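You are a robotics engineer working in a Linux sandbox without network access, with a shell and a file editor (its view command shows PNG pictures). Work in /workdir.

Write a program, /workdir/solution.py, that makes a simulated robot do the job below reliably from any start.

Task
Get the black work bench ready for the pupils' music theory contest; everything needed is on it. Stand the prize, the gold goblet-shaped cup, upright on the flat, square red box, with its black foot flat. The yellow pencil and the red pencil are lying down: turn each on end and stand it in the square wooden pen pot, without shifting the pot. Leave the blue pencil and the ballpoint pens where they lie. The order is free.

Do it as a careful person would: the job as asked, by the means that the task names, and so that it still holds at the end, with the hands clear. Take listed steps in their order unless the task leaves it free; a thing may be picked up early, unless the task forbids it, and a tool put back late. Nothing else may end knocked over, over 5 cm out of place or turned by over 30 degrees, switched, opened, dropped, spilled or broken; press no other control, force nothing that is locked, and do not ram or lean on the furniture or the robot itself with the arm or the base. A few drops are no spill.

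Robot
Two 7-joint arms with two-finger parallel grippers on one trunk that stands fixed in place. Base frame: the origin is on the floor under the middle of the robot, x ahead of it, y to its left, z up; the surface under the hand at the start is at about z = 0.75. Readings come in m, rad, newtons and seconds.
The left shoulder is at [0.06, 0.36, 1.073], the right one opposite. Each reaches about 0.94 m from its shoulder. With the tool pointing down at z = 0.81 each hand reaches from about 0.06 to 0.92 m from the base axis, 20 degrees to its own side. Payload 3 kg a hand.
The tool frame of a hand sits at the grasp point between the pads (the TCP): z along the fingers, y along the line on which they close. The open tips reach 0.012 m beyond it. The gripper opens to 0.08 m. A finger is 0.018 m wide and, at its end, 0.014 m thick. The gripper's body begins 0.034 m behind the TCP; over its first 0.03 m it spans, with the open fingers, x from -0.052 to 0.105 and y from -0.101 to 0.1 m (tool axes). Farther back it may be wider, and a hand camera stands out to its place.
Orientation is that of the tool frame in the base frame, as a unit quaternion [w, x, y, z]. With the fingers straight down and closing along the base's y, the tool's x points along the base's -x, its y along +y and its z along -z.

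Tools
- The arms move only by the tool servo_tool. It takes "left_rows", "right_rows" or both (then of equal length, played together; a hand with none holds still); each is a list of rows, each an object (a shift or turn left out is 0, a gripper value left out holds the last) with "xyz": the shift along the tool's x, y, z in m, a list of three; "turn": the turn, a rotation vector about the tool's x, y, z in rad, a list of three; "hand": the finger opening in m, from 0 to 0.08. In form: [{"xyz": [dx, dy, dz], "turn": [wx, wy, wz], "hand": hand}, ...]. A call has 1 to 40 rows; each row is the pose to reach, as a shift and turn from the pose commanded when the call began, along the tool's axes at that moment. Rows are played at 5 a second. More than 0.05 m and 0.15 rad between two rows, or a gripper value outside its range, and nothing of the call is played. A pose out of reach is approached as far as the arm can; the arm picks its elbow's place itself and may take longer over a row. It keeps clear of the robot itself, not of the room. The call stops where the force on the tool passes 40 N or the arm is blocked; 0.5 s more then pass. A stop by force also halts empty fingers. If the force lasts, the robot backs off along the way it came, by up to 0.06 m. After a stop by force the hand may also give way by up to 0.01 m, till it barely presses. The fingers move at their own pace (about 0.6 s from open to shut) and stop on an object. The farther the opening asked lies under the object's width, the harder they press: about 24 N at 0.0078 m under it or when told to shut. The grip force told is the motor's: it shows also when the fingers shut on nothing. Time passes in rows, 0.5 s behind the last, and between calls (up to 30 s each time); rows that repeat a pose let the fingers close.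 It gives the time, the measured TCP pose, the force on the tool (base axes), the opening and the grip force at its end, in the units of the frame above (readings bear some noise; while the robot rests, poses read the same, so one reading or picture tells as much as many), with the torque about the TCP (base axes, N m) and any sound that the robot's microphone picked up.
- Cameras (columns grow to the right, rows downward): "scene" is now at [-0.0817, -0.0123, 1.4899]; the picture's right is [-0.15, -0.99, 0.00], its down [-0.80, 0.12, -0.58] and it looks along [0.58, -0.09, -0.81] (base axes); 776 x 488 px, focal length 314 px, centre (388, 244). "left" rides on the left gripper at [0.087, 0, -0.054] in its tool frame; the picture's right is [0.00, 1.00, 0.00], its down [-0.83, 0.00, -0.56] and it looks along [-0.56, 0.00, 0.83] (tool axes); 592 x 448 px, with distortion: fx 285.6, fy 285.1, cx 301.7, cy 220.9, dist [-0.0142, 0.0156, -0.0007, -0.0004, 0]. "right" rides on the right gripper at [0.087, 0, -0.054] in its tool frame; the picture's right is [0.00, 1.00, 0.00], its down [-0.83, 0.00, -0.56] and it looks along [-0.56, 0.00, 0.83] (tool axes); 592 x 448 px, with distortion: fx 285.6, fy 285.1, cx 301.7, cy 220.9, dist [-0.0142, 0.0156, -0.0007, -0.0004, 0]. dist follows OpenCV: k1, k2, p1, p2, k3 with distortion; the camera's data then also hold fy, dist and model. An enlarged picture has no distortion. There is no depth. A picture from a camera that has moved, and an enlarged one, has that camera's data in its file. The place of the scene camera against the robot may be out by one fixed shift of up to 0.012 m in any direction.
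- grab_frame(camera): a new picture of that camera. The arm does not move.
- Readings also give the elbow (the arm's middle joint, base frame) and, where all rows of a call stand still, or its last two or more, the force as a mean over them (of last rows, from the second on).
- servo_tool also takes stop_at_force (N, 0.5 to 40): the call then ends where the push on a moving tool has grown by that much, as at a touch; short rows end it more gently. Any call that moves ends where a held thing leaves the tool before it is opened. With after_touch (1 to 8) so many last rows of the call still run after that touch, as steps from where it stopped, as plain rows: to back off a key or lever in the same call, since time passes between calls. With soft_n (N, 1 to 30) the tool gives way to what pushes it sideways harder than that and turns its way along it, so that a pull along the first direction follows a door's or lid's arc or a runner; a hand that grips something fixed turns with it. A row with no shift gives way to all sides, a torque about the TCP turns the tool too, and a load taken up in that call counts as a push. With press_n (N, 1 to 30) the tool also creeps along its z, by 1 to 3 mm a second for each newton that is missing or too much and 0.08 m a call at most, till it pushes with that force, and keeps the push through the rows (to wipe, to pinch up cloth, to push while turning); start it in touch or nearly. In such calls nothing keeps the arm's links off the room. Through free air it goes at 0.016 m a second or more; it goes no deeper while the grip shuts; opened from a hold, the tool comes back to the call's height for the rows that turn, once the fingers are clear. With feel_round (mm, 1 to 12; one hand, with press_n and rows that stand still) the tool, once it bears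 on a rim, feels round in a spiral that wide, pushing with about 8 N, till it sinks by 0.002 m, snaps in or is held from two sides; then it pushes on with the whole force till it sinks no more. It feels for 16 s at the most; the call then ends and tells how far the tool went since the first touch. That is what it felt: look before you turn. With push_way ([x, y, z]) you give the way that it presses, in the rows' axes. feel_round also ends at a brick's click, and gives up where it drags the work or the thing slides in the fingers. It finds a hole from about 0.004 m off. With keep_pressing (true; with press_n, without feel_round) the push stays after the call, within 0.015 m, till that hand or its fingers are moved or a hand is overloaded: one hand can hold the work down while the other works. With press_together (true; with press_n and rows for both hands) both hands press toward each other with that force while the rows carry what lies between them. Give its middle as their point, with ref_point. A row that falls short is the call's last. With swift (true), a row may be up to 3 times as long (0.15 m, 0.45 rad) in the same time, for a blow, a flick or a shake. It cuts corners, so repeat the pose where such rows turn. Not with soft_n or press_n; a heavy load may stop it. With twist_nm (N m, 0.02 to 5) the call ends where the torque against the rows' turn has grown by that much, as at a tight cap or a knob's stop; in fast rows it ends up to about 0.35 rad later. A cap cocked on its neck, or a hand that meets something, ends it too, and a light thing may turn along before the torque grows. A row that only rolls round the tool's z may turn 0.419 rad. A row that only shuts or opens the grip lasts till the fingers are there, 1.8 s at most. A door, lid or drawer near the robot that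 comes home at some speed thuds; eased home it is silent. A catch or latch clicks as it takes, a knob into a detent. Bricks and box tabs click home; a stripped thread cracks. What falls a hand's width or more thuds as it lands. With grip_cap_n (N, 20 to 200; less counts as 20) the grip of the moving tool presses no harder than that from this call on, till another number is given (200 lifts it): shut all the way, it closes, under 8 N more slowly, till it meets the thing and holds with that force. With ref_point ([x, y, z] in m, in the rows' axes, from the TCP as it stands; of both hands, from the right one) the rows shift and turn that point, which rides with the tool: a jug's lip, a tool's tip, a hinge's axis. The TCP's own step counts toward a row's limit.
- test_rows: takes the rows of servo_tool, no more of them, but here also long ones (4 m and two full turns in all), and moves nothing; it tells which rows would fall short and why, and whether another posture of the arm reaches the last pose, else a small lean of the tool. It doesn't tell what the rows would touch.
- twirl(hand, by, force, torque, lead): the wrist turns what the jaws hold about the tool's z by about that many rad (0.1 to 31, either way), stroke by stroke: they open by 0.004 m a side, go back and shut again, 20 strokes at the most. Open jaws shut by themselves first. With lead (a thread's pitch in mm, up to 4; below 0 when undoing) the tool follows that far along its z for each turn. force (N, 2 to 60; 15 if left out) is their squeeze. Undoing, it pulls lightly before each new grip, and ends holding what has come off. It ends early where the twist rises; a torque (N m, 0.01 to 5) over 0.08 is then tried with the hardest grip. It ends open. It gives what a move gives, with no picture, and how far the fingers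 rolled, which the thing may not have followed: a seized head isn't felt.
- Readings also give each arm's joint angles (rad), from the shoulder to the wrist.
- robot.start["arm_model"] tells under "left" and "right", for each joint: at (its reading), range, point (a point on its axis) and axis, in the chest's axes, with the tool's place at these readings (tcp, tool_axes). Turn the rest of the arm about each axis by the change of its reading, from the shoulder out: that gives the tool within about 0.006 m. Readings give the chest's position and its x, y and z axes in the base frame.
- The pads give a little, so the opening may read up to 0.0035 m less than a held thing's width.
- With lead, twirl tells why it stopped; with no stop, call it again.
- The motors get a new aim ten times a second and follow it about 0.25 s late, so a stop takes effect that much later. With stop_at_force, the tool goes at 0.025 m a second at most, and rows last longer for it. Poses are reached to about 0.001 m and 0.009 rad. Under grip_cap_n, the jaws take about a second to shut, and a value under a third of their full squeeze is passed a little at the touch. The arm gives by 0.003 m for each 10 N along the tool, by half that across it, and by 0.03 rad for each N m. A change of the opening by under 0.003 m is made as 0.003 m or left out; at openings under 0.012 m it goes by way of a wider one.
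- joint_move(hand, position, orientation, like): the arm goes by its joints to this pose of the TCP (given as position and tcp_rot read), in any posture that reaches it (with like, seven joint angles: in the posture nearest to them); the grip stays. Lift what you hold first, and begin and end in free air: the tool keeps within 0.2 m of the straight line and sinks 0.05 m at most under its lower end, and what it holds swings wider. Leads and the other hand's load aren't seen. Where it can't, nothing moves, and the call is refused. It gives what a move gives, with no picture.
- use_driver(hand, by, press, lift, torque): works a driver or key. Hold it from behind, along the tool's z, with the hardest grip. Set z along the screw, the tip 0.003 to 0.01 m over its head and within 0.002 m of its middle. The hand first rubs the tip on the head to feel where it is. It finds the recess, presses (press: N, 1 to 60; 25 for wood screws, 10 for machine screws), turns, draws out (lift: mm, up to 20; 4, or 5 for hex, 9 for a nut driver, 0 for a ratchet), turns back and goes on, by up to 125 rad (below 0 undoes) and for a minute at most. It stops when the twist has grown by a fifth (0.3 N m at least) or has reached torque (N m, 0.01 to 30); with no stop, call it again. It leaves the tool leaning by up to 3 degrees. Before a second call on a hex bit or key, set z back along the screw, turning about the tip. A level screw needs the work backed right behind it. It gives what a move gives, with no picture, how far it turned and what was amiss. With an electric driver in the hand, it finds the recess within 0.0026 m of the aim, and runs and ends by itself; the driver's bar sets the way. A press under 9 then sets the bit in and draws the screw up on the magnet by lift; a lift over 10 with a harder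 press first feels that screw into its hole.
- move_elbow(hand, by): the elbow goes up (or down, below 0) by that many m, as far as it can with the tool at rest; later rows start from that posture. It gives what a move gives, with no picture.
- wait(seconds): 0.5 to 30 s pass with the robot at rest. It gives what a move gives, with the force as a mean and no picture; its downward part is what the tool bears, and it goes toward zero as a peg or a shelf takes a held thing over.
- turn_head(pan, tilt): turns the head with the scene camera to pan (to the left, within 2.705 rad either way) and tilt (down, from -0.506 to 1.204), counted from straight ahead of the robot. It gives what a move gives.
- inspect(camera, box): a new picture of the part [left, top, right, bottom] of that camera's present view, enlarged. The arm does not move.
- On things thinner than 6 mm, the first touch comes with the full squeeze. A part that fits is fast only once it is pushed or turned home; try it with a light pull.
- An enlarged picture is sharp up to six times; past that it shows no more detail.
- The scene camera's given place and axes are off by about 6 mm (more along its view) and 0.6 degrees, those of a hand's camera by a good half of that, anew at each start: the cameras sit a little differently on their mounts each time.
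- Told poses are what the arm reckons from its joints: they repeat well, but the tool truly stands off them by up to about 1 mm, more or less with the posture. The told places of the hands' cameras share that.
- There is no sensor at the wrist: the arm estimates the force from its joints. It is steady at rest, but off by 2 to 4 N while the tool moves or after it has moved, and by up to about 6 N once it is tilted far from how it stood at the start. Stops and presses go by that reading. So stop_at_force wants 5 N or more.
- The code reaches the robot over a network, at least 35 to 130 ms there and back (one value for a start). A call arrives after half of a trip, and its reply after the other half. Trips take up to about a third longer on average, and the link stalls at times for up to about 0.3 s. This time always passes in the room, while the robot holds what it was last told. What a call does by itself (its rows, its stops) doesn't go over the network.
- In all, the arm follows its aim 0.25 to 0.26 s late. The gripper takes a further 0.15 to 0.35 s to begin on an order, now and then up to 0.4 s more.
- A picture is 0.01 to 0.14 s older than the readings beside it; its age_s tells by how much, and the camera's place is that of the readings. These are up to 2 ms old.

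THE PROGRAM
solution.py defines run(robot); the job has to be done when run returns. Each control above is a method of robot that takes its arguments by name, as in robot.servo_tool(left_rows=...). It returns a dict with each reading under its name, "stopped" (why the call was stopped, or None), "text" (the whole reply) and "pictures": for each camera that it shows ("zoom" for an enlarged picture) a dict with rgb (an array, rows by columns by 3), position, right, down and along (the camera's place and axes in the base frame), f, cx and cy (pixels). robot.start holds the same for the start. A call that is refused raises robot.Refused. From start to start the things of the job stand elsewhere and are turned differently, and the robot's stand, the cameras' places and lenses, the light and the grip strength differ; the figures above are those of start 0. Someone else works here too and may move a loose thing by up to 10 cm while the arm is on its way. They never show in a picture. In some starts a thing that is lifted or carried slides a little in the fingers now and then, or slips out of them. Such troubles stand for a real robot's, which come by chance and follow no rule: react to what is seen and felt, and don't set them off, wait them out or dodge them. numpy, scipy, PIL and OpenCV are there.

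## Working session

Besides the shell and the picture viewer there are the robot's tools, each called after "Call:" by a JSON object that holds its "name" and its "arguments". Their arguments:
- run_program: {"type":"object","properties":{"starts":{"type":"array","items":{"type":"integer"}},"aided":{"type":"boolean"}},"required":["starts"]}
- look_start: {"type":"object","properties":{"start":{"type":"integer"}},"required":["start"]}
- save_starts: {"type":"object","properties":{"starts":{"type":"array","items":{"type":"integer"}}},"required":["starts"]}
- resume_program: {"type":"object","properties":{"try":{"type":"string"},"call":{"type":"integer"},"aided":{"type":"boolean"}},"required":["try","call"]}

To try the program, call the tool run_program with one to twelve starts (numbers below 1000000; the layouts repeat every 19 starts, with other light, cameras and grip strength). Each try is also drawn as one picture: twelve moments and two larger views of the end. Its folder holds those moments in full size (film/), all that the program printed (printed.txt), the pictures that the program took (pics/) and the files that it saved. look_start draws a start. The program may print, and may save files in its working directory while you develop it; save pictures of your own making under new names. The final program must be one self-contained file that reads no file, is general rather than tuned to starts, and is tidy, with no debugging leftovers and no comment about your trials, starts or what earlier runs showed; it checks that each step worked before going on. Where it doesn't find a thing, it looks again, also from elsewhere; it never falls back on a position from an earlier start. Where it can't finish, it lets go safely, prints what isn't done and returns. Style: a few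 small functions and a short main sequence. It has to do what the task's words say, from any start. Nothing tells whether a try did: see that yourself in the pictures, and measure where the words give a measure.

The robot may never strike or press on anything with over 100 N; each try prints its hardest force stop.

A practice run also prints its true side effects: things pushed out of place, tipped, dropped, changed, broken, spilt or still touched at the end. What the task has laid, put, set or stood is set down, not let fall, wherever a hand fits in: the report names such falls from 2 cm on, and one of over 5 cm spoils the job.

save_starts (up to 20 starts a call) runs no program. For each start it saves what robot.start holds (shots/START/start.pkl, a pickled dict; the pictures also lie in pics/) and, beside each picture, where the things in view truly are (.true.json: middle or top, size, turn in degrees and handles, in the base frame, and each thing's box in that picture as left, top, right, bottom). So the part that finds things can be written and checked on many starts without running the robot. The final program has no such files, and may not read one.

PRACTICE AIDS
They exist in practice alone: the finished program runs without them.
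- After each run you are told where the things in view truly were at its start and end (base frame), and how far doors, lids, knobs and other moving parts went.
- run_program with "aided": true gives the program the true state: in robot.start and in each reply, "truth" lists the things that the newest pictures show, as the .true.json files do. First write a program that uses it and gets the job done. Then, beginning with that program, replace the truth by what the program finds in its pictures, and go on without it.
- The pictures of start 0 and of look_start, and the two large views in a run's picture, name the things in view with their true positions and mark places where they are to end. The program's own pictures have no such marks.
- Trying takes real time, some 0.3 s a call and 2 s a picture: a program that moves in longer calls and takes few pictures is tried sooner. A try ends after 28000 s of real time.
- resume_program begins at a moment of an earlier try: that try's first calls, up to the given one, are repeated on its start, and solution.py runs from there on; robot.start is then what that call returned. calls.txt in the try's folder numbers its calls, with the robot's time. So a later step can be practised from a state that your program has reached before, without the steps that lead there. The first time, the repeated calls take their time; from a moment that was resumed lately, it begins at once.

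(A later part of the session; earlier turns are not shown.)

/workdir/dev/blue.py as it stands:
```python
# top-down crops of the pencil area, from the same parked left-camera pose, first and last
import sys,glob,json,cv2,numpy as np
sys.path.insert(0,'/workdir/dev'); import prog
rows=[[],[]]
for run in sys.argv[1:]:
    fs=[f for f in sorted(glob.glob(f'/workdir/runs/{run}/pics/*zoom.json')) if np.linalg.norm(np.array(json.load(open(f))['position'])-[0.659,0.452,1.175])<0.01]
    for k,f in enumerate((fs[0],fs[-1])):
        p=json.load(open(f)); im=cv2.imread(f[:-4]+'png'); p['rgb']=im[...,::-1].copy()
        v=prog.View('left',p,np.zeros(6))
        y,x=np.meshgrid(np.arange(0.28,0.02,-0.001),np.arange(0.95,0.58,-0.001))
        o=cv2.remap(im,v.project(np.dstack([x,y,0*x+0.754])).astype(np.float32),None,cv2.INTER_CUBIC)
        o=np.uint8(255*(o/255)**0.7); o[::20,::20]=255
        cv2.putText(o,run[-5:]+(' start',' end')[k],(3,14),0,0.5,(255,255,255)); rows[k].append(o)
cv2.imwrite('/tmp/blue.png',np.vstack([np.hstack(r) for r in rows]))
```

View /workdir/runs/067_start90041/film.png

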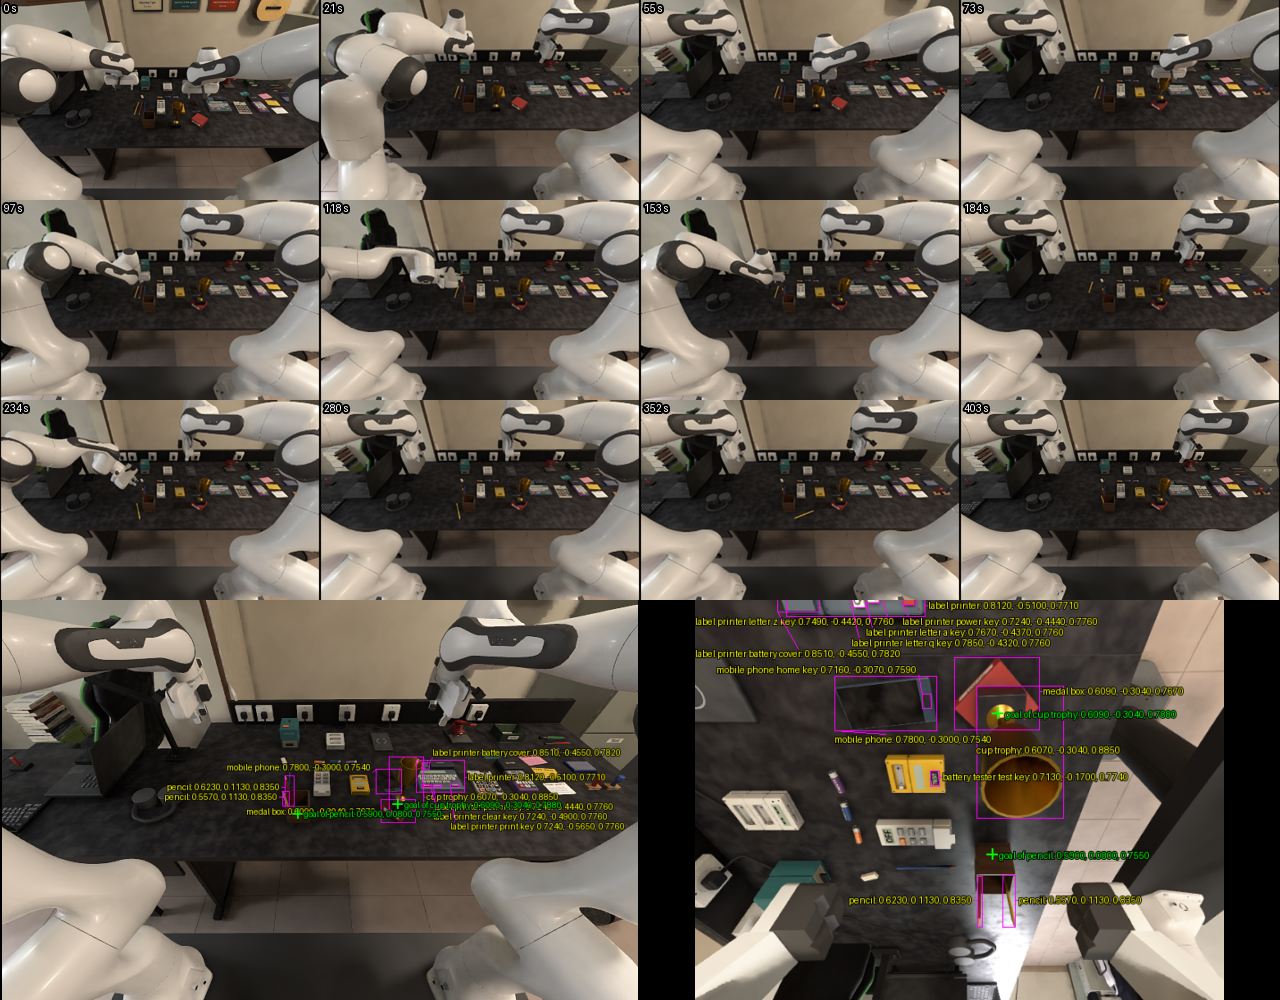

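```bash
cd /workdir && for r in runs/067_*; do echo "== $r"; cat $r/printed.txt; done; python3 dev/blue.py 067_start90041 067_start90042 067_start90043 067_start90050
```

```text
== runs/067_start90041
While placing the yellow pencil: the planned grasp no longer fits the yellow pencil
While placing the yellow pencil: stopped in row 17 (left hand): the held thing left the tool; the commanded pose is now the measured one
While placing the yellow pencil: stopped in row 19 (left hand): the held thing left the tool; the commanded pose is now the measured one
All in place.
== runs/067_start90042
While placing the yellow pencil: the planned grasp no longer fits the yellow pencil
All in place.
== runs/067_start90043
While placing the red pencil: the planned grasp no longer fits the red pencil
While placing the red pencil: no grasp on the red pencil has room and is in reach
While placing the yellow pencil: stopped in row 17 (left hand): the held thing left the tool; the commanded pose is now the measured one
All in place.
== runs/067_start90044
All in place.
== runs/067_start90045
All in place.
== runs/067_start90046
All in place.
== runs/067_start90047
All in place.
== runs/067_start90048
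All in place.
== runs/067_start90049
All in place.
== runs/067_start90050
While placing the red pencil: the planned grasp no longer fits the red pencil
All in place.
```

View /tmp/blue.png

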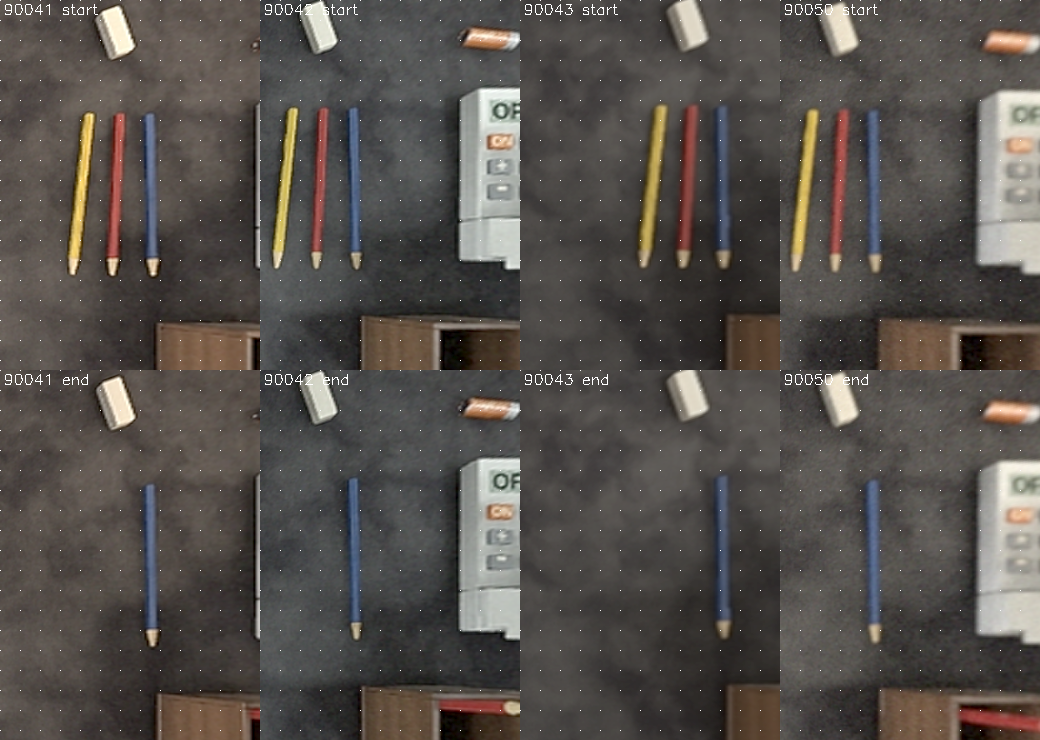

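Call:
{"name": "run_program", "arguments": {"starts": [90051,90052,90053,90054,90055,90056,90057,90058,90059,90060]}}

```text
start 90051: the program ran to its end; ended at 420 s after 263 calls; force stops 0; side effects: none; picture: runs/068_start90051/film.png
truly, at the start (base frame, m): cup trophy middle [0.533, 0.126, 0.85], turned -44.0 degrees; medal box middle [0.556, -0.116, 0.767], turned -71.0 degrees; pencil middle [0.81, 0.252, 0.754], turned -6.0 degrees; pencil middle [0.81, 0.217, 0.754], turned -2.0 degrees; pen pot middle [0.64, 0.13, 0.795], turned 0.0 degrees
truly, at the end (base frame, m): cup trophy middle [0.554, -0.115, 0.885], turned -44.0 degrees; medal box middle [0.556, -0.116, 0.767], turned -71.0 degrees; pencil middle [0.607, 0.163, 0.834], turned 132.0 degrees; pencil middle [0.673, 0.163, 0.835], turned -122.0 degrees; label printer power key middle [0.774, -0.394, 0.776], slid to -0.0 (shut 0.0, open 0.003); label printer clear key middle [0.774, -0.44, 0.776], slid to -0.0 (shut 0.0, open 0.003); label printer letter z key middle [0.799, -0.392, 0.776], slid to -0.0 (shut 0.0, open 0.003); label printer letter x key middle [0.799, -0.409, 0.776], slid to -0.0 (shut 0.0, open 0.003); label printer letter c key middle [0.799, -0.426, 0.776], slid to -0.0 (shut 0.0, open 0.003); label printer letter a key middle [0.817, -0.387, 0.776], slid to -0.0 (shut 0.0, open 0.003); label printer letter v key middle [0.799, -0.443, 0.776], slid to -0.0 (shut 0.0, open 0.003); label printer letter s key middle [0.817, -0.404, 0.776], slid to -0.0 (shut 0.0, open 0.003); label printer letter d key middle [0.817, -0.421, 0.776], slid to -0.0 (shut 0.0, open 0.003); label printer letter f key middle [0.817, -0.438, 0.776], slid to -0.0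 (shut 0.0, open 0.003); label printer letter q key middle [0.835, -0.382, 0.776], slid to -0.0 (shut 0.0, open 0.003); label printer letter w key middle [0.835, -0.399, 0.776], slid to -0.0 (shut 0.0, open 0.003)
truly, parts that move: label printer power key slides from 0 (shut) to 3 (open) mm: -0 at the start, -0 to -0 on the way, -0 at the end; label printer clear key slides from 0 (shut) to 3 (open) mm: -0 at the start, -0 to -0 on the way, -0 at the end; label printer letter x key slides from 0 (shut) to 3 (open) mm: -0 at the start, -0 to -0 on the way, -0 at the end; label printer letter c key slides from 0 (shut) to 3 (open) mm: -0 at the start, -0 to -0 on the way, -0 at the end; label printer letter v key slides from 0 (shut) to 3 (open) mm: -0 at the start, -0 to -0 on the way, -0 at the end; label printer letter d key slides from 0 (shut) to 3 (open) mm: -0 at the start, -0 to -0 on the way, -0 at the end; label printer letter b key slides from 0 (shut) to 3 (open) mm: -0 at the start, -0 to -0 on the way, -0 at the end; label printer letter f key slides from 0 (shut) to 3 (open) mm: -0 at the start, -0 to -0 on the way, -0 at the end
While placing the red pencil: stopped in row 5 (left hand): the held thing left the tool; the commanded pose is now the measured one
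While placing the yellow pencil: stopped in row 9 (left hand): the held thing left the tool; the commanded pose is now the measured one
While placing the yellow pencil: stopped in row 6 (left hand): the held thing left the tool; the commanded pose is now the measured one
All in place.

start 90052: the program ran to its end; ended at 198 s after 130 calls; force stops 0; side effects: none; picture: runs/068_start90052/film.png
truly, at the start (base frame, m): cup trophy middle [0.493, -0.056, 0.85], turned 22.0 degrees; medal box middle [0.52, -0.324, 0.767], turned -135.0 degrees; pencil middle [0.76, 0.202, 0.754], turned -6.0 degrees; pen pot top [0.59, 0.08, 0.755], turned 0.0 degrees; pencil middle [0.76, 0.167, 0.754], turned -2.0 degrees; battery tester test key middle [0.713, -0.17, 0.774], slid to -0.0 (shut 0.0, open 0.003); mobile phone home key middle [0.716, -0.307, 0.759], slid to -0.0 (shut 0.0, open 0.001); battery tester middle [0.748, -0.17, 0.761], turned -90.0 degrees; battery tester bay spring middle [0.78, -0.145, 0.768], slid to -0.0 (shut 0.0, open 0.003); mobile phone middle [0.78, -0.3, 0.754], turned -84.0 degrees; pen pot middle [0.59, 0.08, 0.795], turned 0.0 degrees; label printer power key middle [0.724, -0.444, 0.776], slid to -0.0 (shut 0.0, open 0.003); air conditioner remote battery cover middle [0.704, -0.01, 0.78], turned to 0.0 degrees (shut 0.0, open 115.0); label printer letter z key middle [0.749, -0.442, 0.776], slid to -0.0 (shut 0.0, open 0.003); label printer letter a key middle [0.767, -0.437, 0.776], slid to -0.0 (shut 0.0, open 0.003); air conditioner remote timer key middle [0.752, -0.026, 0.774], slid to -0.0 (shut 0.0, open 0.003)
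truly, at the end (base frame, m): cup trophy middle [0.517, -0.323, 0.885], turned 22.0 degrees; medal box middle [0.52, -0.324, 0.767], turned -135.0 degrees; pencil middle [0.56, 0.113, 0.835], turned -58.0 degrees; pen pot top [0.59, 0.08, 0.755], turned 0.0 degrees; pencil middle [0.623, 0.113, 0.835], turned -137.0 degrees; label printer power key middle [0.724, -0.444, 0.776], slid to -0.0 (shut 0.0, open 0.003); label printer letter z key middle [0.749, -0.442, 0.776], slid to -0.0 (shut 0.0, open 0.003); label printer letter a key middle [0.767, -0.437, 0.776], slid to -0.0 (shut 0.0, open 0.003); mobile phone home key middle [0.716, -0.307, 0.759], slid to -0.0 (shut 0.0, open 0.001); label printer letter s key middle [0.767, -0.454, 0.776], slid to -0.0 (shut 0.0, open 0.003); label printer letter q key middle [0.785, -0.432, 0.776], slid to -0.0 (shut 0.0, open 0.003); label printer letter w key middle [0.785, -0.449, 0.776], slid to -0.0 (shut 0.0, open 0.003); mobile phone middle [0.78, -0.3, 0.754], turned -84.0 degrees; battery tester test key middle [0.713, -0.17, 0.774], slid to -0.0 (shut 0.0, open 0.003); label printer battery cover middle [0.851, -0.455, 0.782], turned to 0.0 degrees (shut 0.0, open 115.0); label printer print key middle [0.724, -0.565, 0.776], slid to -0.0 (shut 0.0, open 0.003)
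truly, parts that move: battery tester test key slides from 0 (shut) to 3 (open) mm: -0 at the start, -0 to -0 on the way, -0 at the end; mobile phone home key slides from 0 (shut) to 1 (open) mm: -0 at the start, -0 to -0 on the way, -0 at the end; battery tester bay spring slides from 0 (shut) to 3 (open) mm: -0 at the start, -0 to -0 on the way, -0 at the end; label printer power key slides from 0 (shut) to 3 (open) mm: -0 at the start, -0 to -0 on the way, -0 at the end; air conditioner remote battery cover turns from 0 (shut) to 115 (open) degrees: 0 at the start, 0 to 0 on the way, 0 at the end; label printer letter z key slides from 0 (shut) to 3 (open) mm: -0 at the start, -0 to -0 on the way, -0 at the end; label printer letter a key slides from 0 (shut) to 3 (open) mm: -0 at the start, -0 to -0 on the way, -0 at the end; air conditioner remote timer key slides from 0 (shut) to 3 (open) mm: -0 at the start, -0 to -0 on the way, -0 at the end
All in place.

start 90053: the program ran to its end; ended at 202 s after 132 calls; force stops 0; side effects: none; picture: runs/068_start90053/film.png
truly, at the start (base frame, m): cup trophy middle [0.519, -0.112, 0.85], turned -153.0 degrees; medal box middle [0.64, -0.319, 0.767], turned -131.0 degrees; pencil middle [0.81, 0.152, 0.754], turned -6.0 degrees; pen pot top [0.64, 0.03, 0.755], turned 0.0 degrees; pencil middle [0.81, 0.117, 0.754], turned -2.0 degrees; battery tester test key middle [0.763, -0.22, 0.774], slid to -0.0 (shut 0.0, open 0.003); battery tester middle [0.798, -0.22, 0.761], turned -90.0 degrees; mobile phone home key middle [0.766, -0.357, 0.759], slid to -0.0 (shut 0.0, open 0.001); battery tester bay spring middle [0.83, -0.195, 0.768], slid to -0.0 (shut 0.0, open 0.003); air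 conditioner remote battery cover middle [0.754, -0.06, 0.78], turned to 0.0 degrees (shut 0.0, open 115.0); mobile phone middle [0.83, -0.35, 0.754], turned -84.0 degrees; air conditioner remote timer key middle [0.802, -0.076, 0.774], slid to -0.0 (shut 0.0, open 0.003); air conditioner remote swing key middle [0.826, -0.076, 0.774], slid to -0.0 (shut 0.0, open 0.003); air conditioner remote cooler key middle [0.802, -0.044, 0.774], slid to -0.0 (shut 0.0, open 0.003); label printer power key middle [0.774, -0.494, 0.776], slid to -0.0 (shut 0.0, open 0.003); pen pot middle [0.64, 0.03, 0.795], turned 0.0 degrees
truly, at the end (base frame, m): cup trophy middle [0.637, -0.319, 0.885], turned -153.0 degrees; medal box middle [0.64, -0.319, 0.767], turned -131.0 degrees; pencil middle [0.607, 0.063, 0.835], turned -46.0 degrees; pencil middle [0.673, 0.063, 0.835], turned -134.0 degrees; mobile phone home key middle [0.766, -0.357, 0.759], slid to -0.0 (shut 0.0, open 0.001); battery tester test key middle [0.763, -0.22, 0.774], slid to -0.0 (shut 0.0, open 0.003); mobile phone middle [0.83, -0.35, 0.754], turned -84.0 degrees; battery tester middle [0.798, -0.22, 0.761], turned -90.0 degrees; battery tester bay spring middle [0.83, -0.195, 0.768], slid to -0.0 (shut 0.0, open 0.003); headphones middle [0.672, 0.595, 0.77], turned 100.0 degrees; label printer battery cover middle [0.901, -0.505, 0.782], turned to 0.0 degrees (shut 0.0, open 115.0)
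truly, parts that move: battery tester test key slides from 0 (shut) to 3 (open) mm: -0 at the start, -0 to -0 on the way, -0 at the end; mobile phone home key slides from 0 (shut) to 1 (open) mm: -0 at the start, -0 to -0 on the way, -0 at the end; battery tester bay spring slides from 0 (shut) to 3 (open) mm: -0 at the start, -0 to -0 on the way, -0 at the end; air conditioner remote battery cover turns from 0 (shut) to 115 (open) degrees: 0 at the start, 0 to 0 on the way, 0 at the end; air conditioner remote timer key slides from 0 (shut) to 3 (open) mm: -0 at the start, -0 to -0 on the way, -0 at the end; air conditioner remote swing key slides from 0 (shut) to 3 (open) mm: -0 at the start, -0 to -0 on the way, -0 at the end; air conditioner remote cooler key slides from 0 (shut) to 3 (open) mm: -0 at the start, -0 to -0 on the way, -0 at the end; label printer power key slides from 0 (shut) to 3 (open) mm: -0 at the start, -0 to -0 on the way, -0 at the end
All in place.

start 90054: the program ran to its end; ended at 319 s after 203 calls; force stops 0; side effects: none; picture: runs/068_start90054/film.png
truly, at the start (base frame, m): cup trophy middle [0.445, -0.027, 0.85], turned -118.0 degrees; medal box middle [0.462, -0.332, 0.767], turned 126.0 degrees; pencil middle [0.76, 0.202, 0.754], turned -6.0 degrees; pen pot top [0.59, 0.08, 0.755], turned 0.0 degrees; pencil middle [0.76, 0.167, 0.754], turned -2.0 degrees; battery tester test key middle [0.713, -0.17, 0.774], slid to -0.0 (shut 0.0, open 0.003); pen pot middle [0.59, 0.08, 0.795], turned 0.0 degrees; battery tester middle [0.748, -0.17, 0.761], turned -90.0 degrees; mobile phone home key middle [0.716, -0.307, 0.759], slid to -0.0 (shut 0.0, open 0.001); battery tester bay spring middle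 [0.78, -0.145, 0.768], slid to -0.0 (shut 0.0, open 0.003); pencil middle [0.76, 0.132, 0.754], turned 2.0 degrees; mobile phone middle [0.78, -0.3, 0.754], turned -84.0 degrees; air conditioner remote battery cover middle [0.704, -0.01, 0.78], turned to 0.0 degrees (shut 0.0, open 115.0); air conditioner remote timer key middle [0.752, -0.026, 0.774], slid to -0.0 (shut 0.0, open 0.003); air conditioner remote swing key middle [0.776, -0.026, 0.774], slid to -0.0 (shut 0.0, open 0.003); label printer power key middle [0.724, -0.444, 0.776], slid to -0.0 (shut 0.0, open 0.003)
truly, at the end (base frame, m): cup trophy middle [0.46, -0.331, 0.885], turned -118.0 degrees; medal box middle [0.462, -0.332, 0.767], turned 126.0 degrees; pencil middle [0.557, 0.113, 0.835], turned -49.0 degrees; pencil middle [0.623, 0.113, 0.835], turned -135.0 degrees; label printer power key middle [0.724, -0.444, 0.776], slid to -0.0 (shut 0.0, open 0.003); label printer letter z key middle [0.749, -0.442, 0.776], slid to -0.0 (shut 0.0, open 0.003); label printer letter a key middle [0.767, -0.437, 0.776], slid to -0.0 (shut 0.0, open 0.003); mobile phone home key middle [0.716, -0.307, 0.759], slid to -0.0 (shut 0.0, open 0.001); label printer letter q key middle [0.785, -0.432, 0.776], slid to -0.0 (shut 0.0, open 0.003); label printer letter w key middle [0.785, -0.449, 0.776], slid to -0.0 (shut 0.0, open 0.003); mobile phone middle [0.78, -0.3, 0.754], turned -84.0 degrees; battery tester test key middle [0.713, -0.17, 0.774], slid to -0.0 (shut 0.0, open 0.003); label printer battery cover middle [0.851, -0.455, 0.782], turned to 0.0 degrees (shut 0.0, open 115.0); label printer middle [0.812, -0.51, 0.771], turned -90.0 degrees; battery tester middle [0.748, -0.17, 0.761], turned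 -90.0 degrees; battery tester bay spring middle [0.78, -0.145, 0.768], slid to -0.0 (shut 0.0, open 0.003)
truly, parts that move: battery tester test key slides from 0 (shut) to 3 (open) mm: -0 at the start, -0 to -0 on the way, -0 at the end; mobile phone home key slides from 0 (shut) to 1 (open) mm: -0 at the start, -0 to -0 on the way, -0 at the end; battery tester bay spring slides from 0 (shut) to 3 (open) mm: -0 at the start, -0 to -0 on the way, -0 at the end; air conditioner remote battery cover turns from 0 (shut) to 115 (open) degrees: 0 at the start, 0 to 0 on the way, 0 at the end; air conditioner remote timer key slides from 0 (shut) to 3 (open) mm: -0 at the start, -0 to -0 on the way, -0 at the end; air conditioner remote swing key slides from 0 (shut) to 3 (open) mm: -0 at the start, -0 to -0 on the way, -0 at the end; label printer power key slides from 0 (shut) to 3 (open) mm: -0 at the start, -0 to -0 on the way, -0 at the end; air conditioner remote cooler key slides from 0 (shut) to 3 (open) mm: -0 at the start, -0 to -0 on the way, -0 at the end
While placing the red pencil: the planned grasp no longer fits the red pencil
While placing the red pencil: no grasp on the red pencil has room and is in reach
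All in place.

start 90055: the program ran to its end; ended at 202 s after 132 calls; force stops 0; side effects: none; picture: runs/068_start90055/film.png
truly, at the start (base frame, m): cup trophy middle [0.669, -0.187, 0.85], turned 79.0 degrees; medal box middle [0.545, -0.221, 0.767], turned 151.0 degrees; pencil middle [0.81, 0.202, 0.754], turned -6.0 degrees; pencil middle [0.81, 0.167, 0.754], turned -2.0 degrees; pen pot middle [0.64, 0.08, 0.795], turned 0.0 degrees; battery tester test key middle [0.763, -0.17, 0.774], slid to -0.0 (shut 0.0, open 0.003)
truly, at the end (base frame, m): cup trophy middle [0.542, -0.22, 0.885], turned 79.0 degrees; medal box middle [0.545, -0.221, 0.767], turned 151.0 degrees; pencil middle [0.607, 0.113, 0.835], turned -54.0 degrees; pencil middle [0.673, 0.113, 0.835], turned -135.0 degrees; label printer power key middle [0.774, -0.444, 0.776], slid to -0.0 (shut 0.0, open 0.003); label printer letter z key middle [0.799, -0.442, 0.776], slid to -0.0 (shut 0.0, open 0.003); mobile phone home key middle [0.766, -0.307, 0.759], slid to -0.0 (shut 0.0, open 0.001); label printer clear key middle [0.774, -0.49, 0.776], slid to -0.0 (shut 0.0, open 0.003); label printer letter a key middle [0.817, -0.437, 0.776], slid to -0.0 (shut 0.0, open 0.003); label printer letter q key middle [0.835, -0.432, 0.776], slid to -0.0 (shut 0.0, open 0.003); label printer letter w key middle [0.835, -0.449, 0.776], slid to -0.0 (shut 0.0, open 0.003); battery tester test key middle [0.763, -0.17, 0.774], slid to -0.0 (shut 0.0, open 0.003); mobile phone middle [0.83, -0.3, 0.754], turned -84.0 degrees; label printer print key middle [0.774, -0.565, 0.776], slid to -0.0 (shut 0.0, open 0.003); label printer battery cover middle [0.901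, -0.455, 0.782], turned to 0.0 degrees (shut 0.0, open 115.0); battery tester middle [0.798, -0.17, 0.761], turned -90.0 degrees
truly, parts that move: battery tester test key slides from 0 (shut) to 3 (open) mm: -0 at the start, -0 to -0 on the way, -0 at the end; label printer power key slides from 0 (shut) to 3 (open) mm: -0 at the start, -0 to -0 on the way, -0 at the end; label printer letter z key slides from 0 (shut) to 3 (open) mm: -0 at the start, -0 to -0 on the way, -0 at the end; mobile phone home key slides from 0 (shut) to 1 (open) mm: -0 at the start, -0 to -0 on the way, -0 at the end; label printer letter x key slides from 0 (shut) to 3 (open) mm: -0 at the start, -0 to -0 on the way, -0 at the end; label printer clear key slides from 0 (shut) to 3 (open) mm: -0 at the start, -0 to -0 on the way, -0 at the end; label printer letter a key slides from 0 (shut) to 3 (open) mm: -0 at the start, -0 to -0 on the way, -0 at the end; label printer letter c key slides from 0 (shut) to 3 (open) mm: -0 at the start, -0 to -0 on the way, -0 at the end
All in place.

start 90056: the program ran to its end; ended at 422 s after 254 calls; force stops 0; side effects: none; picture: runs/068_start90056/film.png
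truly, at the start (base frame, m): cup trophy middle [0.509, -0.083, 0.85], turned 14.0 degrees; medal box middle [0.44, -0.295, 0.767], turned 75.0 degrees; pencil middle [0.76, 0.202, 0.754], turned -6.0 degrees; pen pot top [0.59, 0.08, 0.755], turned 0.0 degrees; pencil middle [0.76, 0.167, 0.754], turned -2.0 degrees; battery tester test key middle [0.713, -0.17, 0.774], slid to -0.0 (shut 0.0, open 0.003); pen pot middle [0.59, 0.08, 0.795], turned 0.0 degrees; battery tester middle [0.748, -0.17, 0.761], turned -90.0 degrees; mobile phone home key middle [0.716, -0.307, 0.759], slid to -0.0 (shut 0.0, open 0.001); air conditioner remote battery cover middle [0.704, -0.01, 0.78], turned to 0.0 degrees (shut 0.0, open 115.0); pencil middle [0.76, 0.132, 0.754], turned 2.0 degrees; battery tester bay spring middle [0.78, -0.145, 0.768], slid to -0.0 (shut 0.0, open 0.003); air conditioner remote timer key middle [0.752, -0.026, 0.774], slid to -0.0 (shut 0.0, open 0.003); mobile phone middle [0.78, -0.3, 0.754], turned -84.0 degrees; air conditioner remote swing key middle [0.776, -0.026, 0.774], slid to -0.0 (shut 0.0, open 0.003); air conditioner remote cooler key middle [0.752, 0.006, 0.774], slid to -0.0 (shut 0.0, open 0.003)
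truly, at the end (base frame, m): cup trophy middle [0.435, -0.294, 0.885], turned 10.0 degrees; medal box middle [0.44, -0.295, 0.767], turned 75.0 degrees; pencil middle [0.557, 0.113, 0.835], turned -55.0 degrees; pen pot top [0.59, 0.08, 0.755], turned 0.0 degrees; pencil middle [0.621, 0.113, 0.835], turned -112.0 degrees; label printer power key middle [0.724, -0.444, 0.776], slid to -0.0 (shut 0.0, open 0.003); label printer letter z key middle [0.749, -0.442, 0.776], slid to -0.0 (shut 0.0, open 0.003); label printer letter a key middle [0.767, -0.437, 0.776], slid to -0.0 (shut 0.0, open 0.003); mobile phone home key middle [0.716, -0.307, 0.759], slid to -0.0 (shut 0.0, open 0.001); label printer letter q key middle [0.785, -0.432, 0.776], slid to -0.0 (shut 0.0, open 0.003); label printer clear key middle [0.724, -0.49, 0.776], slid to -0.0 (shut 0.0, open 0.003); label printer letter w key middle [0.785, -0.449, 0.776], slid to -0.0 (shut 0.0, open 0.003); mobile phone middle [0.78, -0.3, 0.754], turned -84.0 degrees; battery tester test key middle [0.713, -0.17, 0.774], slid to -0.0 (shut 0.0, open 0.003); label printer battery cover middle [0.851, -0.455, 0.782], turned to 0.0 degrees (shut 0.0, open 115.0); label printer print key middle [0.724, -0.565, 0.776], slid to -0.0 (shut 0.0, open 0.003)
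truly, parts that move: battery tester test key slides from 0 (shut) to 3 (open) mm: -0 at the start, -0 to -0 on the way, -0 at the end; mobile phone home key slides from 0 (shut) to 1 (open) mm: -0 at the start, -0 to -0 on the way, -0 at the end; air conditioner remote battery cover turns from 0 (shut) to 115 (open) degrees: 0 at the start, 0 to 0 on the way, 0 at the end; battery tester bay spring slides from 0 (shut) to 3 (open) mm: -0 at the start, -0 to -0 on the way, -0 at the end; air conditioner remote timer key slides from 0 (shut) to 3 (open) mm: -0 at the start, -0 to -0 on the way, -0 at the end; air conditioner remote swing key slides from 0 (shut) to 3 (open) mm: -0 at the start, -0 to -0 on the way, -0 at the end; air conditioner remote cooler key slides from 0 (shut) to 3 (open) mm: -0 at the start, -0 to -0 on the way, -0 at the end; label printer power key slides from 0 (shut) to 3 (open) mm: -0 at the start, -0 to -0 on the way, -0 at the end
While placing the red pencil: stopped in row 5 (left hand): the held thing left the tool; the commanded pose is now the measured one
While placing the red pencil: no grasp on the red pencil has room and is in reach
While placing the yellow pencil: stopped in row 9 (left hand): the held thing left the tool; the commanded pose is now the measured one
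All in place.

start 90057: the program ran to its end; ended at 259 s after 164 calls; force stops 0; side effects: none; picture: runs/068_start90057/film.png
truly, at the start (base frame, m): cup trophy middle [0.41, -0.208, 0.85], turned -38.0 degrees; medal box middle [0.57, -0.372, 0.767], turned 92.0 degrees; pencil middle [0.71, 0.202, 0.754], turned -6.0 degrees; pen pot top [0.54, 0.08, 0.755], turned 0.0 degrees; pencil middle [0.71, 0.167, 0.754], turned -2.0 degrees; mobile phone home key middle [0.666, -0.307, 0.759], slid to -0.0 (shut 0.0, open 0.001); battery tester test key middle [0.663, -0.17, 0.774], slid to -0.0 (shut 0.0, open 0.003); label printer power key middle [0.674, -0.444, 0.776], slid to -0.0 (shut 0.0, open 0.003); pen pot middle [0.54, 0.08, 0.795], turned 0.0 degrees; label printer letter z key middle [0.699, -0.442, 0.776], slid to -0.0 (shut 0.0, open 0.003); mobile phone middle [0.73, -0.3, 0.754], turned -84.0 degrees; battery tester middle [0.698, -0.17, 0.761], turned -90.0 degrees; label printer letter a key middle [0.717, -0.437, 0.776], slid to -0.0 (shut 0.0, open 0.003); label printer letter x key middle [0.699, -0.459, 0.776], slid to -0.0 (shut 0.0, open 0.003); label printer letter q key middle [0.735, -0.432, 0.776], slid to -0.0 (shut 0.0, open 0.003); label printer letter s key middle [0.717, -0.454, 0.776], slid to -0.0 (shut 0.0, open 0.003)
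truly, at the end (base frame, m): cup trophy middle [0.567, -0.372, 0.885], turned -39.0 degrees; medal box middle [0.57, -0.372, 0.767], turned 91.0 degrees; pencil middle [0.507, 0.113, 0.835], turned -47.0 degrees; pen pot top [0.54, 0.08, 0.755], turned 0.0 degrees; pencil middle [0.573, 0.113, 0.835], turned -134.0 degrees; label printer power key middle [0.674, -0.444, 0.776], slid to -0.0 (shut 0.0, open 0.003); label printer letter z key middle [0.699, -0.442, 0.776], slid to -0.0 (shut 0.0, open 0.003); label printer letter a key middle [0.717, -0.437, 0.776], slid to -0.0 (shut 0.0, open 0.003); label printer letter q key middle [0.735, -0.432, 0.776], slid to -0.0 (shut 0.0, open 0.003); label printer letter s key middle [0.717, -0.454, 0.776], slid to -0.0 (shut 0.0, open 0.003); label printer letter w key middle [0.735, -0.449, 0.776], slid to -0.0 (shut 0.0, open 0.003); mobile phone home key middle [0.666, -0.307, 0.759], slid to -0.0 (shut 0.0, open 0.001); label printer clear key middle [0.674, -0.49, 0.776], slid to -0.0 (shut 0.0, open 0.003); mobile phone middle [0.73, -0.3, 0.754], turned -84.0 degrees; label printer battery cover middle [0.801, -0.455, 0.782], turned to 0.0 degrees (shut 0.0, open 115.0); battery tester test key middle [0.663, -0.17, 0.774], slid to -0.0 (shut 0.0, open 0.003)
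truly, parts that move: mobile phone home key slides from 0 (shut) to 1 (open) mm: -0 at the start, -0 to -0 on the way, -0 at the end; battery tester test key slides from 0 (shut) to 3 (open) mm: -0 at the start, -0 to -0 on the way, -0 at the end; label printer power key slides from 0 (shut) to 3 (open) mm: -0 at the start, -0 to -0 on the way, -0 at the end; label printer letter z key slides from 0 (shut) to 3 (open) mm: -0 at the start, -0 to -0 on the way, -0 at the end; label printer letter a key slides from 0 (shut) to 3 (open) mm: -0 at the start, -0 to -0 on the way, -0 at the end; label printer letter x key slides from 0 (shut) to 3 (open) mm: -0 at the start, -0 to -0 on the way, -0 at the end; label printer letter q key slides from 0 (shut) to 3 (open) mm: -0 at the start, -0 to -0 on the way, -0 at the end; label printer letter s key slides from 0 (shut) to 3 (open) mm: -0 at the start, -0 to -0 on the way, -0 at the end
While placing the yellow pencil: the planned grasp no longer fits the yellow pencil
All in place.

start 90058: the program ran to its end; ended at 262 s after 165 calls; force stops 0; side effects: none; picture: runs/068_start90058/film.png
truly, at the start (base frame, m): cup trophy middle [0.684, -0.183, 0.85], turned 66.0 degrees; medal box middle [0.487, -0.197, 0.767], turned 179.0 degrees; pencil middle [0.81, 0.202, 0.754], turned -6.0 degrees; pen pot top [0.64, 0.08, 0.755], turned 0.0 degrees; pencil middle [0.81, 0.167, 0.754], turned -2.0 degrees; pen pot middle [0.64, 0.08, 0.795], turned 0.0 degrees; battery tester test key middle [0.763, -0.17, 0.774], slid to -0.0 (shut 0.0, open 0.003); battery tester middle [0.798, -0.17, 0.761], turned -90.0 degrees; mobile phone home key middle [0.766, -0.307, 0.759], slid to -0.0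 (shut 0.0, open 0.001); air conditioner remote battery cover middle [0.754, -0.01, 0.78], turned to 0.0 degrees (shut 0.0, open 115.0); pencil middle [0.81, 0.132, 0.754], turned 2.0 degrees; mobile phone middle [0.83, -0.3, 0.754], turned -84.0 degrees; air conditioner remote timer key middle [0.802, -0.026, 0.774], slid to -0.0 (shut 0.0, open 0.003); air conditioner remote swing key middle [0.826, -0.026, 0.774], slid to -0.0 (shut 0.0, open 0.003); air conditioner remote cooler key middle [0.802, 0.006, 0.774], slid to -0.0 (shut 0.0, open 0.003); label printer power key middle [0.774, -0.444, 0.776], slid to -0.0 (shut 0.0, open 0.003)
truly, at the end (base frame, m): cup trophy middle [0.485, -0.196, 0.885], turned 65.0 degrees; medal box middle [0.487, -0.197, 0.767], turned 179.0 degrees; pencil middle [0.607, 0.113, 0.835], turned -47.0 degrees; pen pot top [0.64, 0.08, 0.755], turned 0.0 degrees; pencil middle [0.673, 0.113, 0.835], turned -142.0 degrees; label printer power key middle [0.774, -0.444, 0.776], slid to -0.0 (shut 0.0, open 0.003); label printer letter z key middle [0.799, -0.442, 0.776], slid to -0.0 (shut 0.0, open 0.003); mobile phone home key middle [0.766, -0.307, 0.759], slid to -0.0 (shut 0.0, open 0.001); label printer clear key middle [0.774, -0.49, 0.776], slid to -0.0 (shut 0.0, open 0.003); label printer letter a key middle [0.817, -0.437, 0.776], slid to -0.0 (shut 0.0, open 0.003); label printer letter q key middle [0.835, -0.432, 0.776], slid to -0.0 (shut 0.0, open 0.003); label printer letter w key middle [0.835, -0.449, 0.776], slid to -0.0 (shut 0.0, open 0.003); battery tester test key middle [0.763, -0.17, 0.774], slid to -0.0 (shut 0.0, open 0.003); mobile phone middle [0.83, -0.3, 0.754], turned -84.0 degrees; label printer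 print key middle [0.774, -0.565, 0.776], slid to -0.0 (shut 0.0, open 0.003); label printer battery cover middle [0.901, -0.455, 0.782], turned to 0.0 degrees (shut 0.0, open 115.0)
truly, parts that move: battery tester test key slides from 0 (shut) to 3 (open) mm: -0 at the start, -0 to -0 on the way, -0 at the end; mobile phone home key slides from 0 (shut) to 1 (open) mm: -0 at the start, -0 to -0 on the way, -0 at the end; air conditioner remote battery cover turns from 0 (shut) to 115 (open) degrees: 0 at the start, 0 to 0 on the way, 0 at the end; air conditioner remote timer key slides from 0 (shut) to 3 (open) mm: -0 at the start, -0 to -0 on the way, -0 at the end; air conditioner remote swing key slides from 0 (shut) to 3 (open) mm: -0 at the start, -0 to -0 on the way, -0 at the end; air conditioner remote cooler key slides from 0 (shut) to 3 (open) mm: -0 at the start, -0 to -0 on the way, -0 at the end; label printer power key slides from 0 (shut) to 3 (open) mm: -0 at the start, -0 to -0 on the way, -0 at the end; air conditioner remote mode key slides from 0 (shut) to 3 (open) mm: -0 at the start, -0 to -0 on the way, -0 at the end
While placing the yellow pencil: the planned grasp no longer fits the yellow pencil
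All in place.

start 90059: the program ran to its end; ended at 207 s after 134 calls; force stops 0; side effects: none; picture: runs/068_start90059/film.png
truly, at the start (base frame, m): cup trophy middle [0.413, -0.003, 0.85], turned 39.0 degrees; medal box middle [0.391, -0.248, 0.767], turned -68.0 degrees; pencil middle [0.71, 0.202, 0.754], turned -6.0 degrees; pencil middle [0.71, 0.167, 0.754], turned -2.0 degrees; battery tester test key middle [0.663, -0.17, 0.774], slid to -0.0 (shut 0.0, open 0.003); air conditioner remote battery cover middle [0.654, -0.01, 0.78], turned to 0.0 degrees (shut 0.0, open 115.0); battery tester middle [0.698, -0.17, 0.761], turned -90.0 degrees; battery tester bay spring middle [0.73, -0.145, 0.768], slid to -0.0 (shut 0.0, open 0.003); pen pot middle [0.54, 0.08, 0.795], turned 0.0 degrees; air conditioner remote timer key middle [0.702, -0.026, 0.774], slid to -0.0 (shut 0.0, open 0.003); mobile phone home key middle [0.666, -0.307, 0.759], slid to -0.0 (shut 0.0, open 0.001); air conditioner remote cooler key middle [0.702, 0.006, 0.774], slid to -0.0 (shut 0.0, open 0.003); air conditioner remote swing key middle [0.726, -0.026, 0.774], slid to -0.0 (shut 0.0, open 0.003); air conditioner remote warmer key middle [0.726, 0.006, 0.774], slid to -0.0 (shut 0.0, open 0.003); air conditioner remote middle [0.72, -0.01, 0.761], turned -90.0 degrees; air conditioner remote mode key middle [0.75, -0.026, 0.774], slid to -0.0 (shut 0.0, open 0.003)
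truly, at the end (base frame, m): cup trophy middle [0.388, -0.248, 0.885], turned 40.0 degrees; medal box middle [0.391, -0.247, 0.767], turned -68.0 degrees; pencil middle [0.507, 0.113, 0.835], turned -55.0 degrees; pencil middle [0.573, 0.113, 0.835], turned -136.0 degrees; label printer power key middle [0.674, -0.444, 0.776], slid to -0.0 (shut 0.0, open 0.003); label printer letter z key middle [0.699, -0.442, 0.776], slid to -0.0 (shut 0.0, open 0.003); label printer letter a key middle [0.717, -0.437, 0.776], slid to -0.0 (shut 0.0, open 0.003); label printer letter q key middle [0.735, -0.432, 0.776], slid to -0.0 (shut 0.0, open 0.003); label printer letter s key middle [0.717, -0.454, 0.776], slid to -0.0 (shut 0.0, open 0.003); label printer letter w key middle [0.735, -0.449, 0.776], slid to -0.0 (shut 0.0, open 0.003); mobile phone home key middle [0.666, -0.307, 0.759], slid to -0.0 (shut 0.0, open 0.001); label printer clear key middle [0.674, -0.49, 0.776], slid to -0.0 (shut 0.0, open 0.003); mobile phone middle [0.73, -0.3, 0.754], turned -84.0 degrees; label printer battery cover middle [0.801, -0.455, 0.782], turned to 0.0 degrees (shut 0.0, open 115.0); battery tester test key middle [0.663, -0.17, 0.774], slid to -0.0 (shut 0.0, open 0.003); label printer middle [0.762, -0.51, 0.771], turned -90.0 degrees
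truly, parts that move: battery tester test key slides from 0 (shut) to 3 (open) mm: -0 at the start, -0 to -0 on the way, -0 at the end; air conditioner remote battery cover turns from 0 (shut) to 115 (open) degrees: 0 at the start, 0 to 0 on the way, 0 at the end; battery tester bay spring slides from 0 (shut) to 3 (open) mm: -0 at the start, -0 to -0 on the way, -0 at the end; air conditioner remote timer key slides from 0 (shut) to 3 (open) mm: -0 at the start, -0 to -0 on the way, -0 at the end; mobile phone home key slides from 0 (shut) to 1 (open) mm: -0 at the start, -0 to -0 on the way, -0 at the end; air conditioner remote cooler key slides from 0 (shut) to 3 (open) mm: -0 at the start, -0 to -0 on the way, -0 at the end; air conditioner remote swing key slides from 0 (shut) to 3 (open) mm: -0 at the start, -0 to -0 on the way, -0 at the end; air conditioner remote warmer key slides from 0 (shut) to 3 (open) mm: -0 at the start, -0 to -0 on the way, -0 at the end
All in place.

start 90060: the program ran to its end; ended at 270 s after 168 calls; force stops 0; side effects: none; picture: runs/068_start90060/film.png
truly, at the start (base frame, m): cup trophy middle [0.576, -0.12, 0.85], turned 92.0 degrees; medal box middle [0.609, -0.304, 0.767], turned -135.0 degrees; pencil middle [0.76, 0.202, 0.754], turned -6.0 degrees; pencil middle [0.76, 0.167, 0.754], turned -2.0 degrees; battery tester test key middle [0.713, -0.17, 0.774], slid to -0.0 (shut 0.0, open 0.003); battery tester middle [0.748, -0.17, 0.761], turned -90.0 degrees; mobile phone home key middle [0.716, -0.307, 0.759], slid to -0.0 (shut 0.0, open 0.001); air conditioner remote battery cover middle [0.704, -0.01, 0.78], turned to 0.0 degrees (shut 0.0, open 115.0); battery tester bay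 spring middle [0.78, -0.145, 0.768], slid to -0.0 (shut 0.0, open 0.003); air conditioner remote timer key middle [0.752, -0.026, 0.774], slid to -0.0 (shut 0.0, open 0.003); pen pot middle [0.59, 0.08, 0.795], turned 0.0 degrees; mobile phone middle [0.78, -0.3, 0.754], turned -84.0 degrees; air conditioner remote swing key middle [0.776, -0.026, 0.774], slid to -0.0 (shut 0.0, open 0.003); air conditioner remote cooler key middle [0.752, 0.006, 0.774], slid to -0.0 (shut 0.0, open 0.003); air conditioner remote mode key middle [0.8, -0.026, 0.774], slid to -0.0 (shut 0.0, open 0.003); air conditioner remote middle [0.77, -0.01, 0.761], turned -90.0 degrees
truly, at the end (base frame, m): cup trophy middle [0.605, -0.303, 0.885], turned 92.0 degrees; medal box middle [0.609, -0.304, 0.767], turned -135.0 degrees; pencil middle [0.557, 0.113, 0.835], turned -47.0 degrees; pencil middle [0.623, 0.113, 0.835], turned -140.0 degrees; label printer power key middle [0.724, -0.444, 0.776], slid to -0.0 (shut 0.0, open 0.003); label printer letter z key middle [0.749, -0.442, 0.776], slid to -0.0 (shut 0.0, open 0.003); label printer letter a key middle [0.767, -0.437, 0.776], slid to -0.0 (shut 0.0, open 0.003); mobile phone home key middle [0.716, -0.307, 0.759], slid to -0.0 (shut 0.0, open 0.001); label printer letter q key middle [0.785, -0.432, 0.776], slid to -0.0 (shut 0.0, open 0.003); label printer clear key middle [0.724, -0.49, 0.776], slid to -0.0 (shut 0.0, open 0.003); label printer letter w key middle [0.785, -0.449, 0.776], slid to -0.0 (shut 0.0, open 0.003); mobile phone middle [0.78, -0.3, 0.754], turned -84.0 degrees; battery tester test key middle [0.713, -0.17, 0.774], slid to -0.0 (shut 0.0, open 0.003); label printer battery cover middle [0.851, -0.455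, 0.782], turned to 0.0 degrees (shut 0.0, open 115.0); label printer print key middle [0.724, -0.565, 0.776], slid to -0.0 (shut 0.0, open 0.003); label printer middle [0.812, -0.51, 0.771], turned -90.0 degrees
truly, parts that move: battery tester test key slides from 0 (shut) to 3 (open) mm: -0 at the start, -0 to -0 on the way, -0 at the end; mobile phone home key slides from 0 (shut) to 1 (open) mm: -0 at the start, -0 to -0 on the way, -0 at the end; air conditioner remote battery cover turns from 0 (shut) to 115 (open) degrees: 0 at the start, 0 to 0 on the way, 0 at the end; battery tester bay spring slides from 0 (shut) to 3 (open) mm: -0 at the start, -0 to -0 on the way, -0 at the end; air conditioner remote timer key slides from 0 (shut) to 3 (open) mm: -0 at the start, -0 to -0 on the way, -0 at the end; air conditioner remote swing key slides from 0 (shut) to 3 (open) mm: -0 at the start, -0 to -0 on the way, -0 at the end; air conditioner remote cooler key slides from 0 (shut) to 3 (open) mm: -0 at the start, -0 to -0 on the way, -0 at the end; air conditioner remote mode key slides from 0 (shut) to 3 (open) mm: -0 at the start, -0 to -0 on the way, -0 at the end
While placing the yellow pencil: the planned grasp no longer fits the yellow pencil
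All in place.
```

```bash
cd /workdir && python3 dev/blue.py 068_start90051 068_start90054 068_start90056 068_start90057 068_start90058 && cp /tmp/blue.png /tmp/blue_a.png && python3 dev/blue.py 068_start90052 068_start90053 068_start90055 068_start90059 068_start90060 && cp /tmp/blue.png /tmp/blue_b.png; md5sum solution.py runs/068_start90051/solution.py
```

```text
18d20a21aac1341f48b4d81b9538778a  solution.py
18d20a21aac1341f48b4d81b9538778a  runs/068_start90051/solution.py
```

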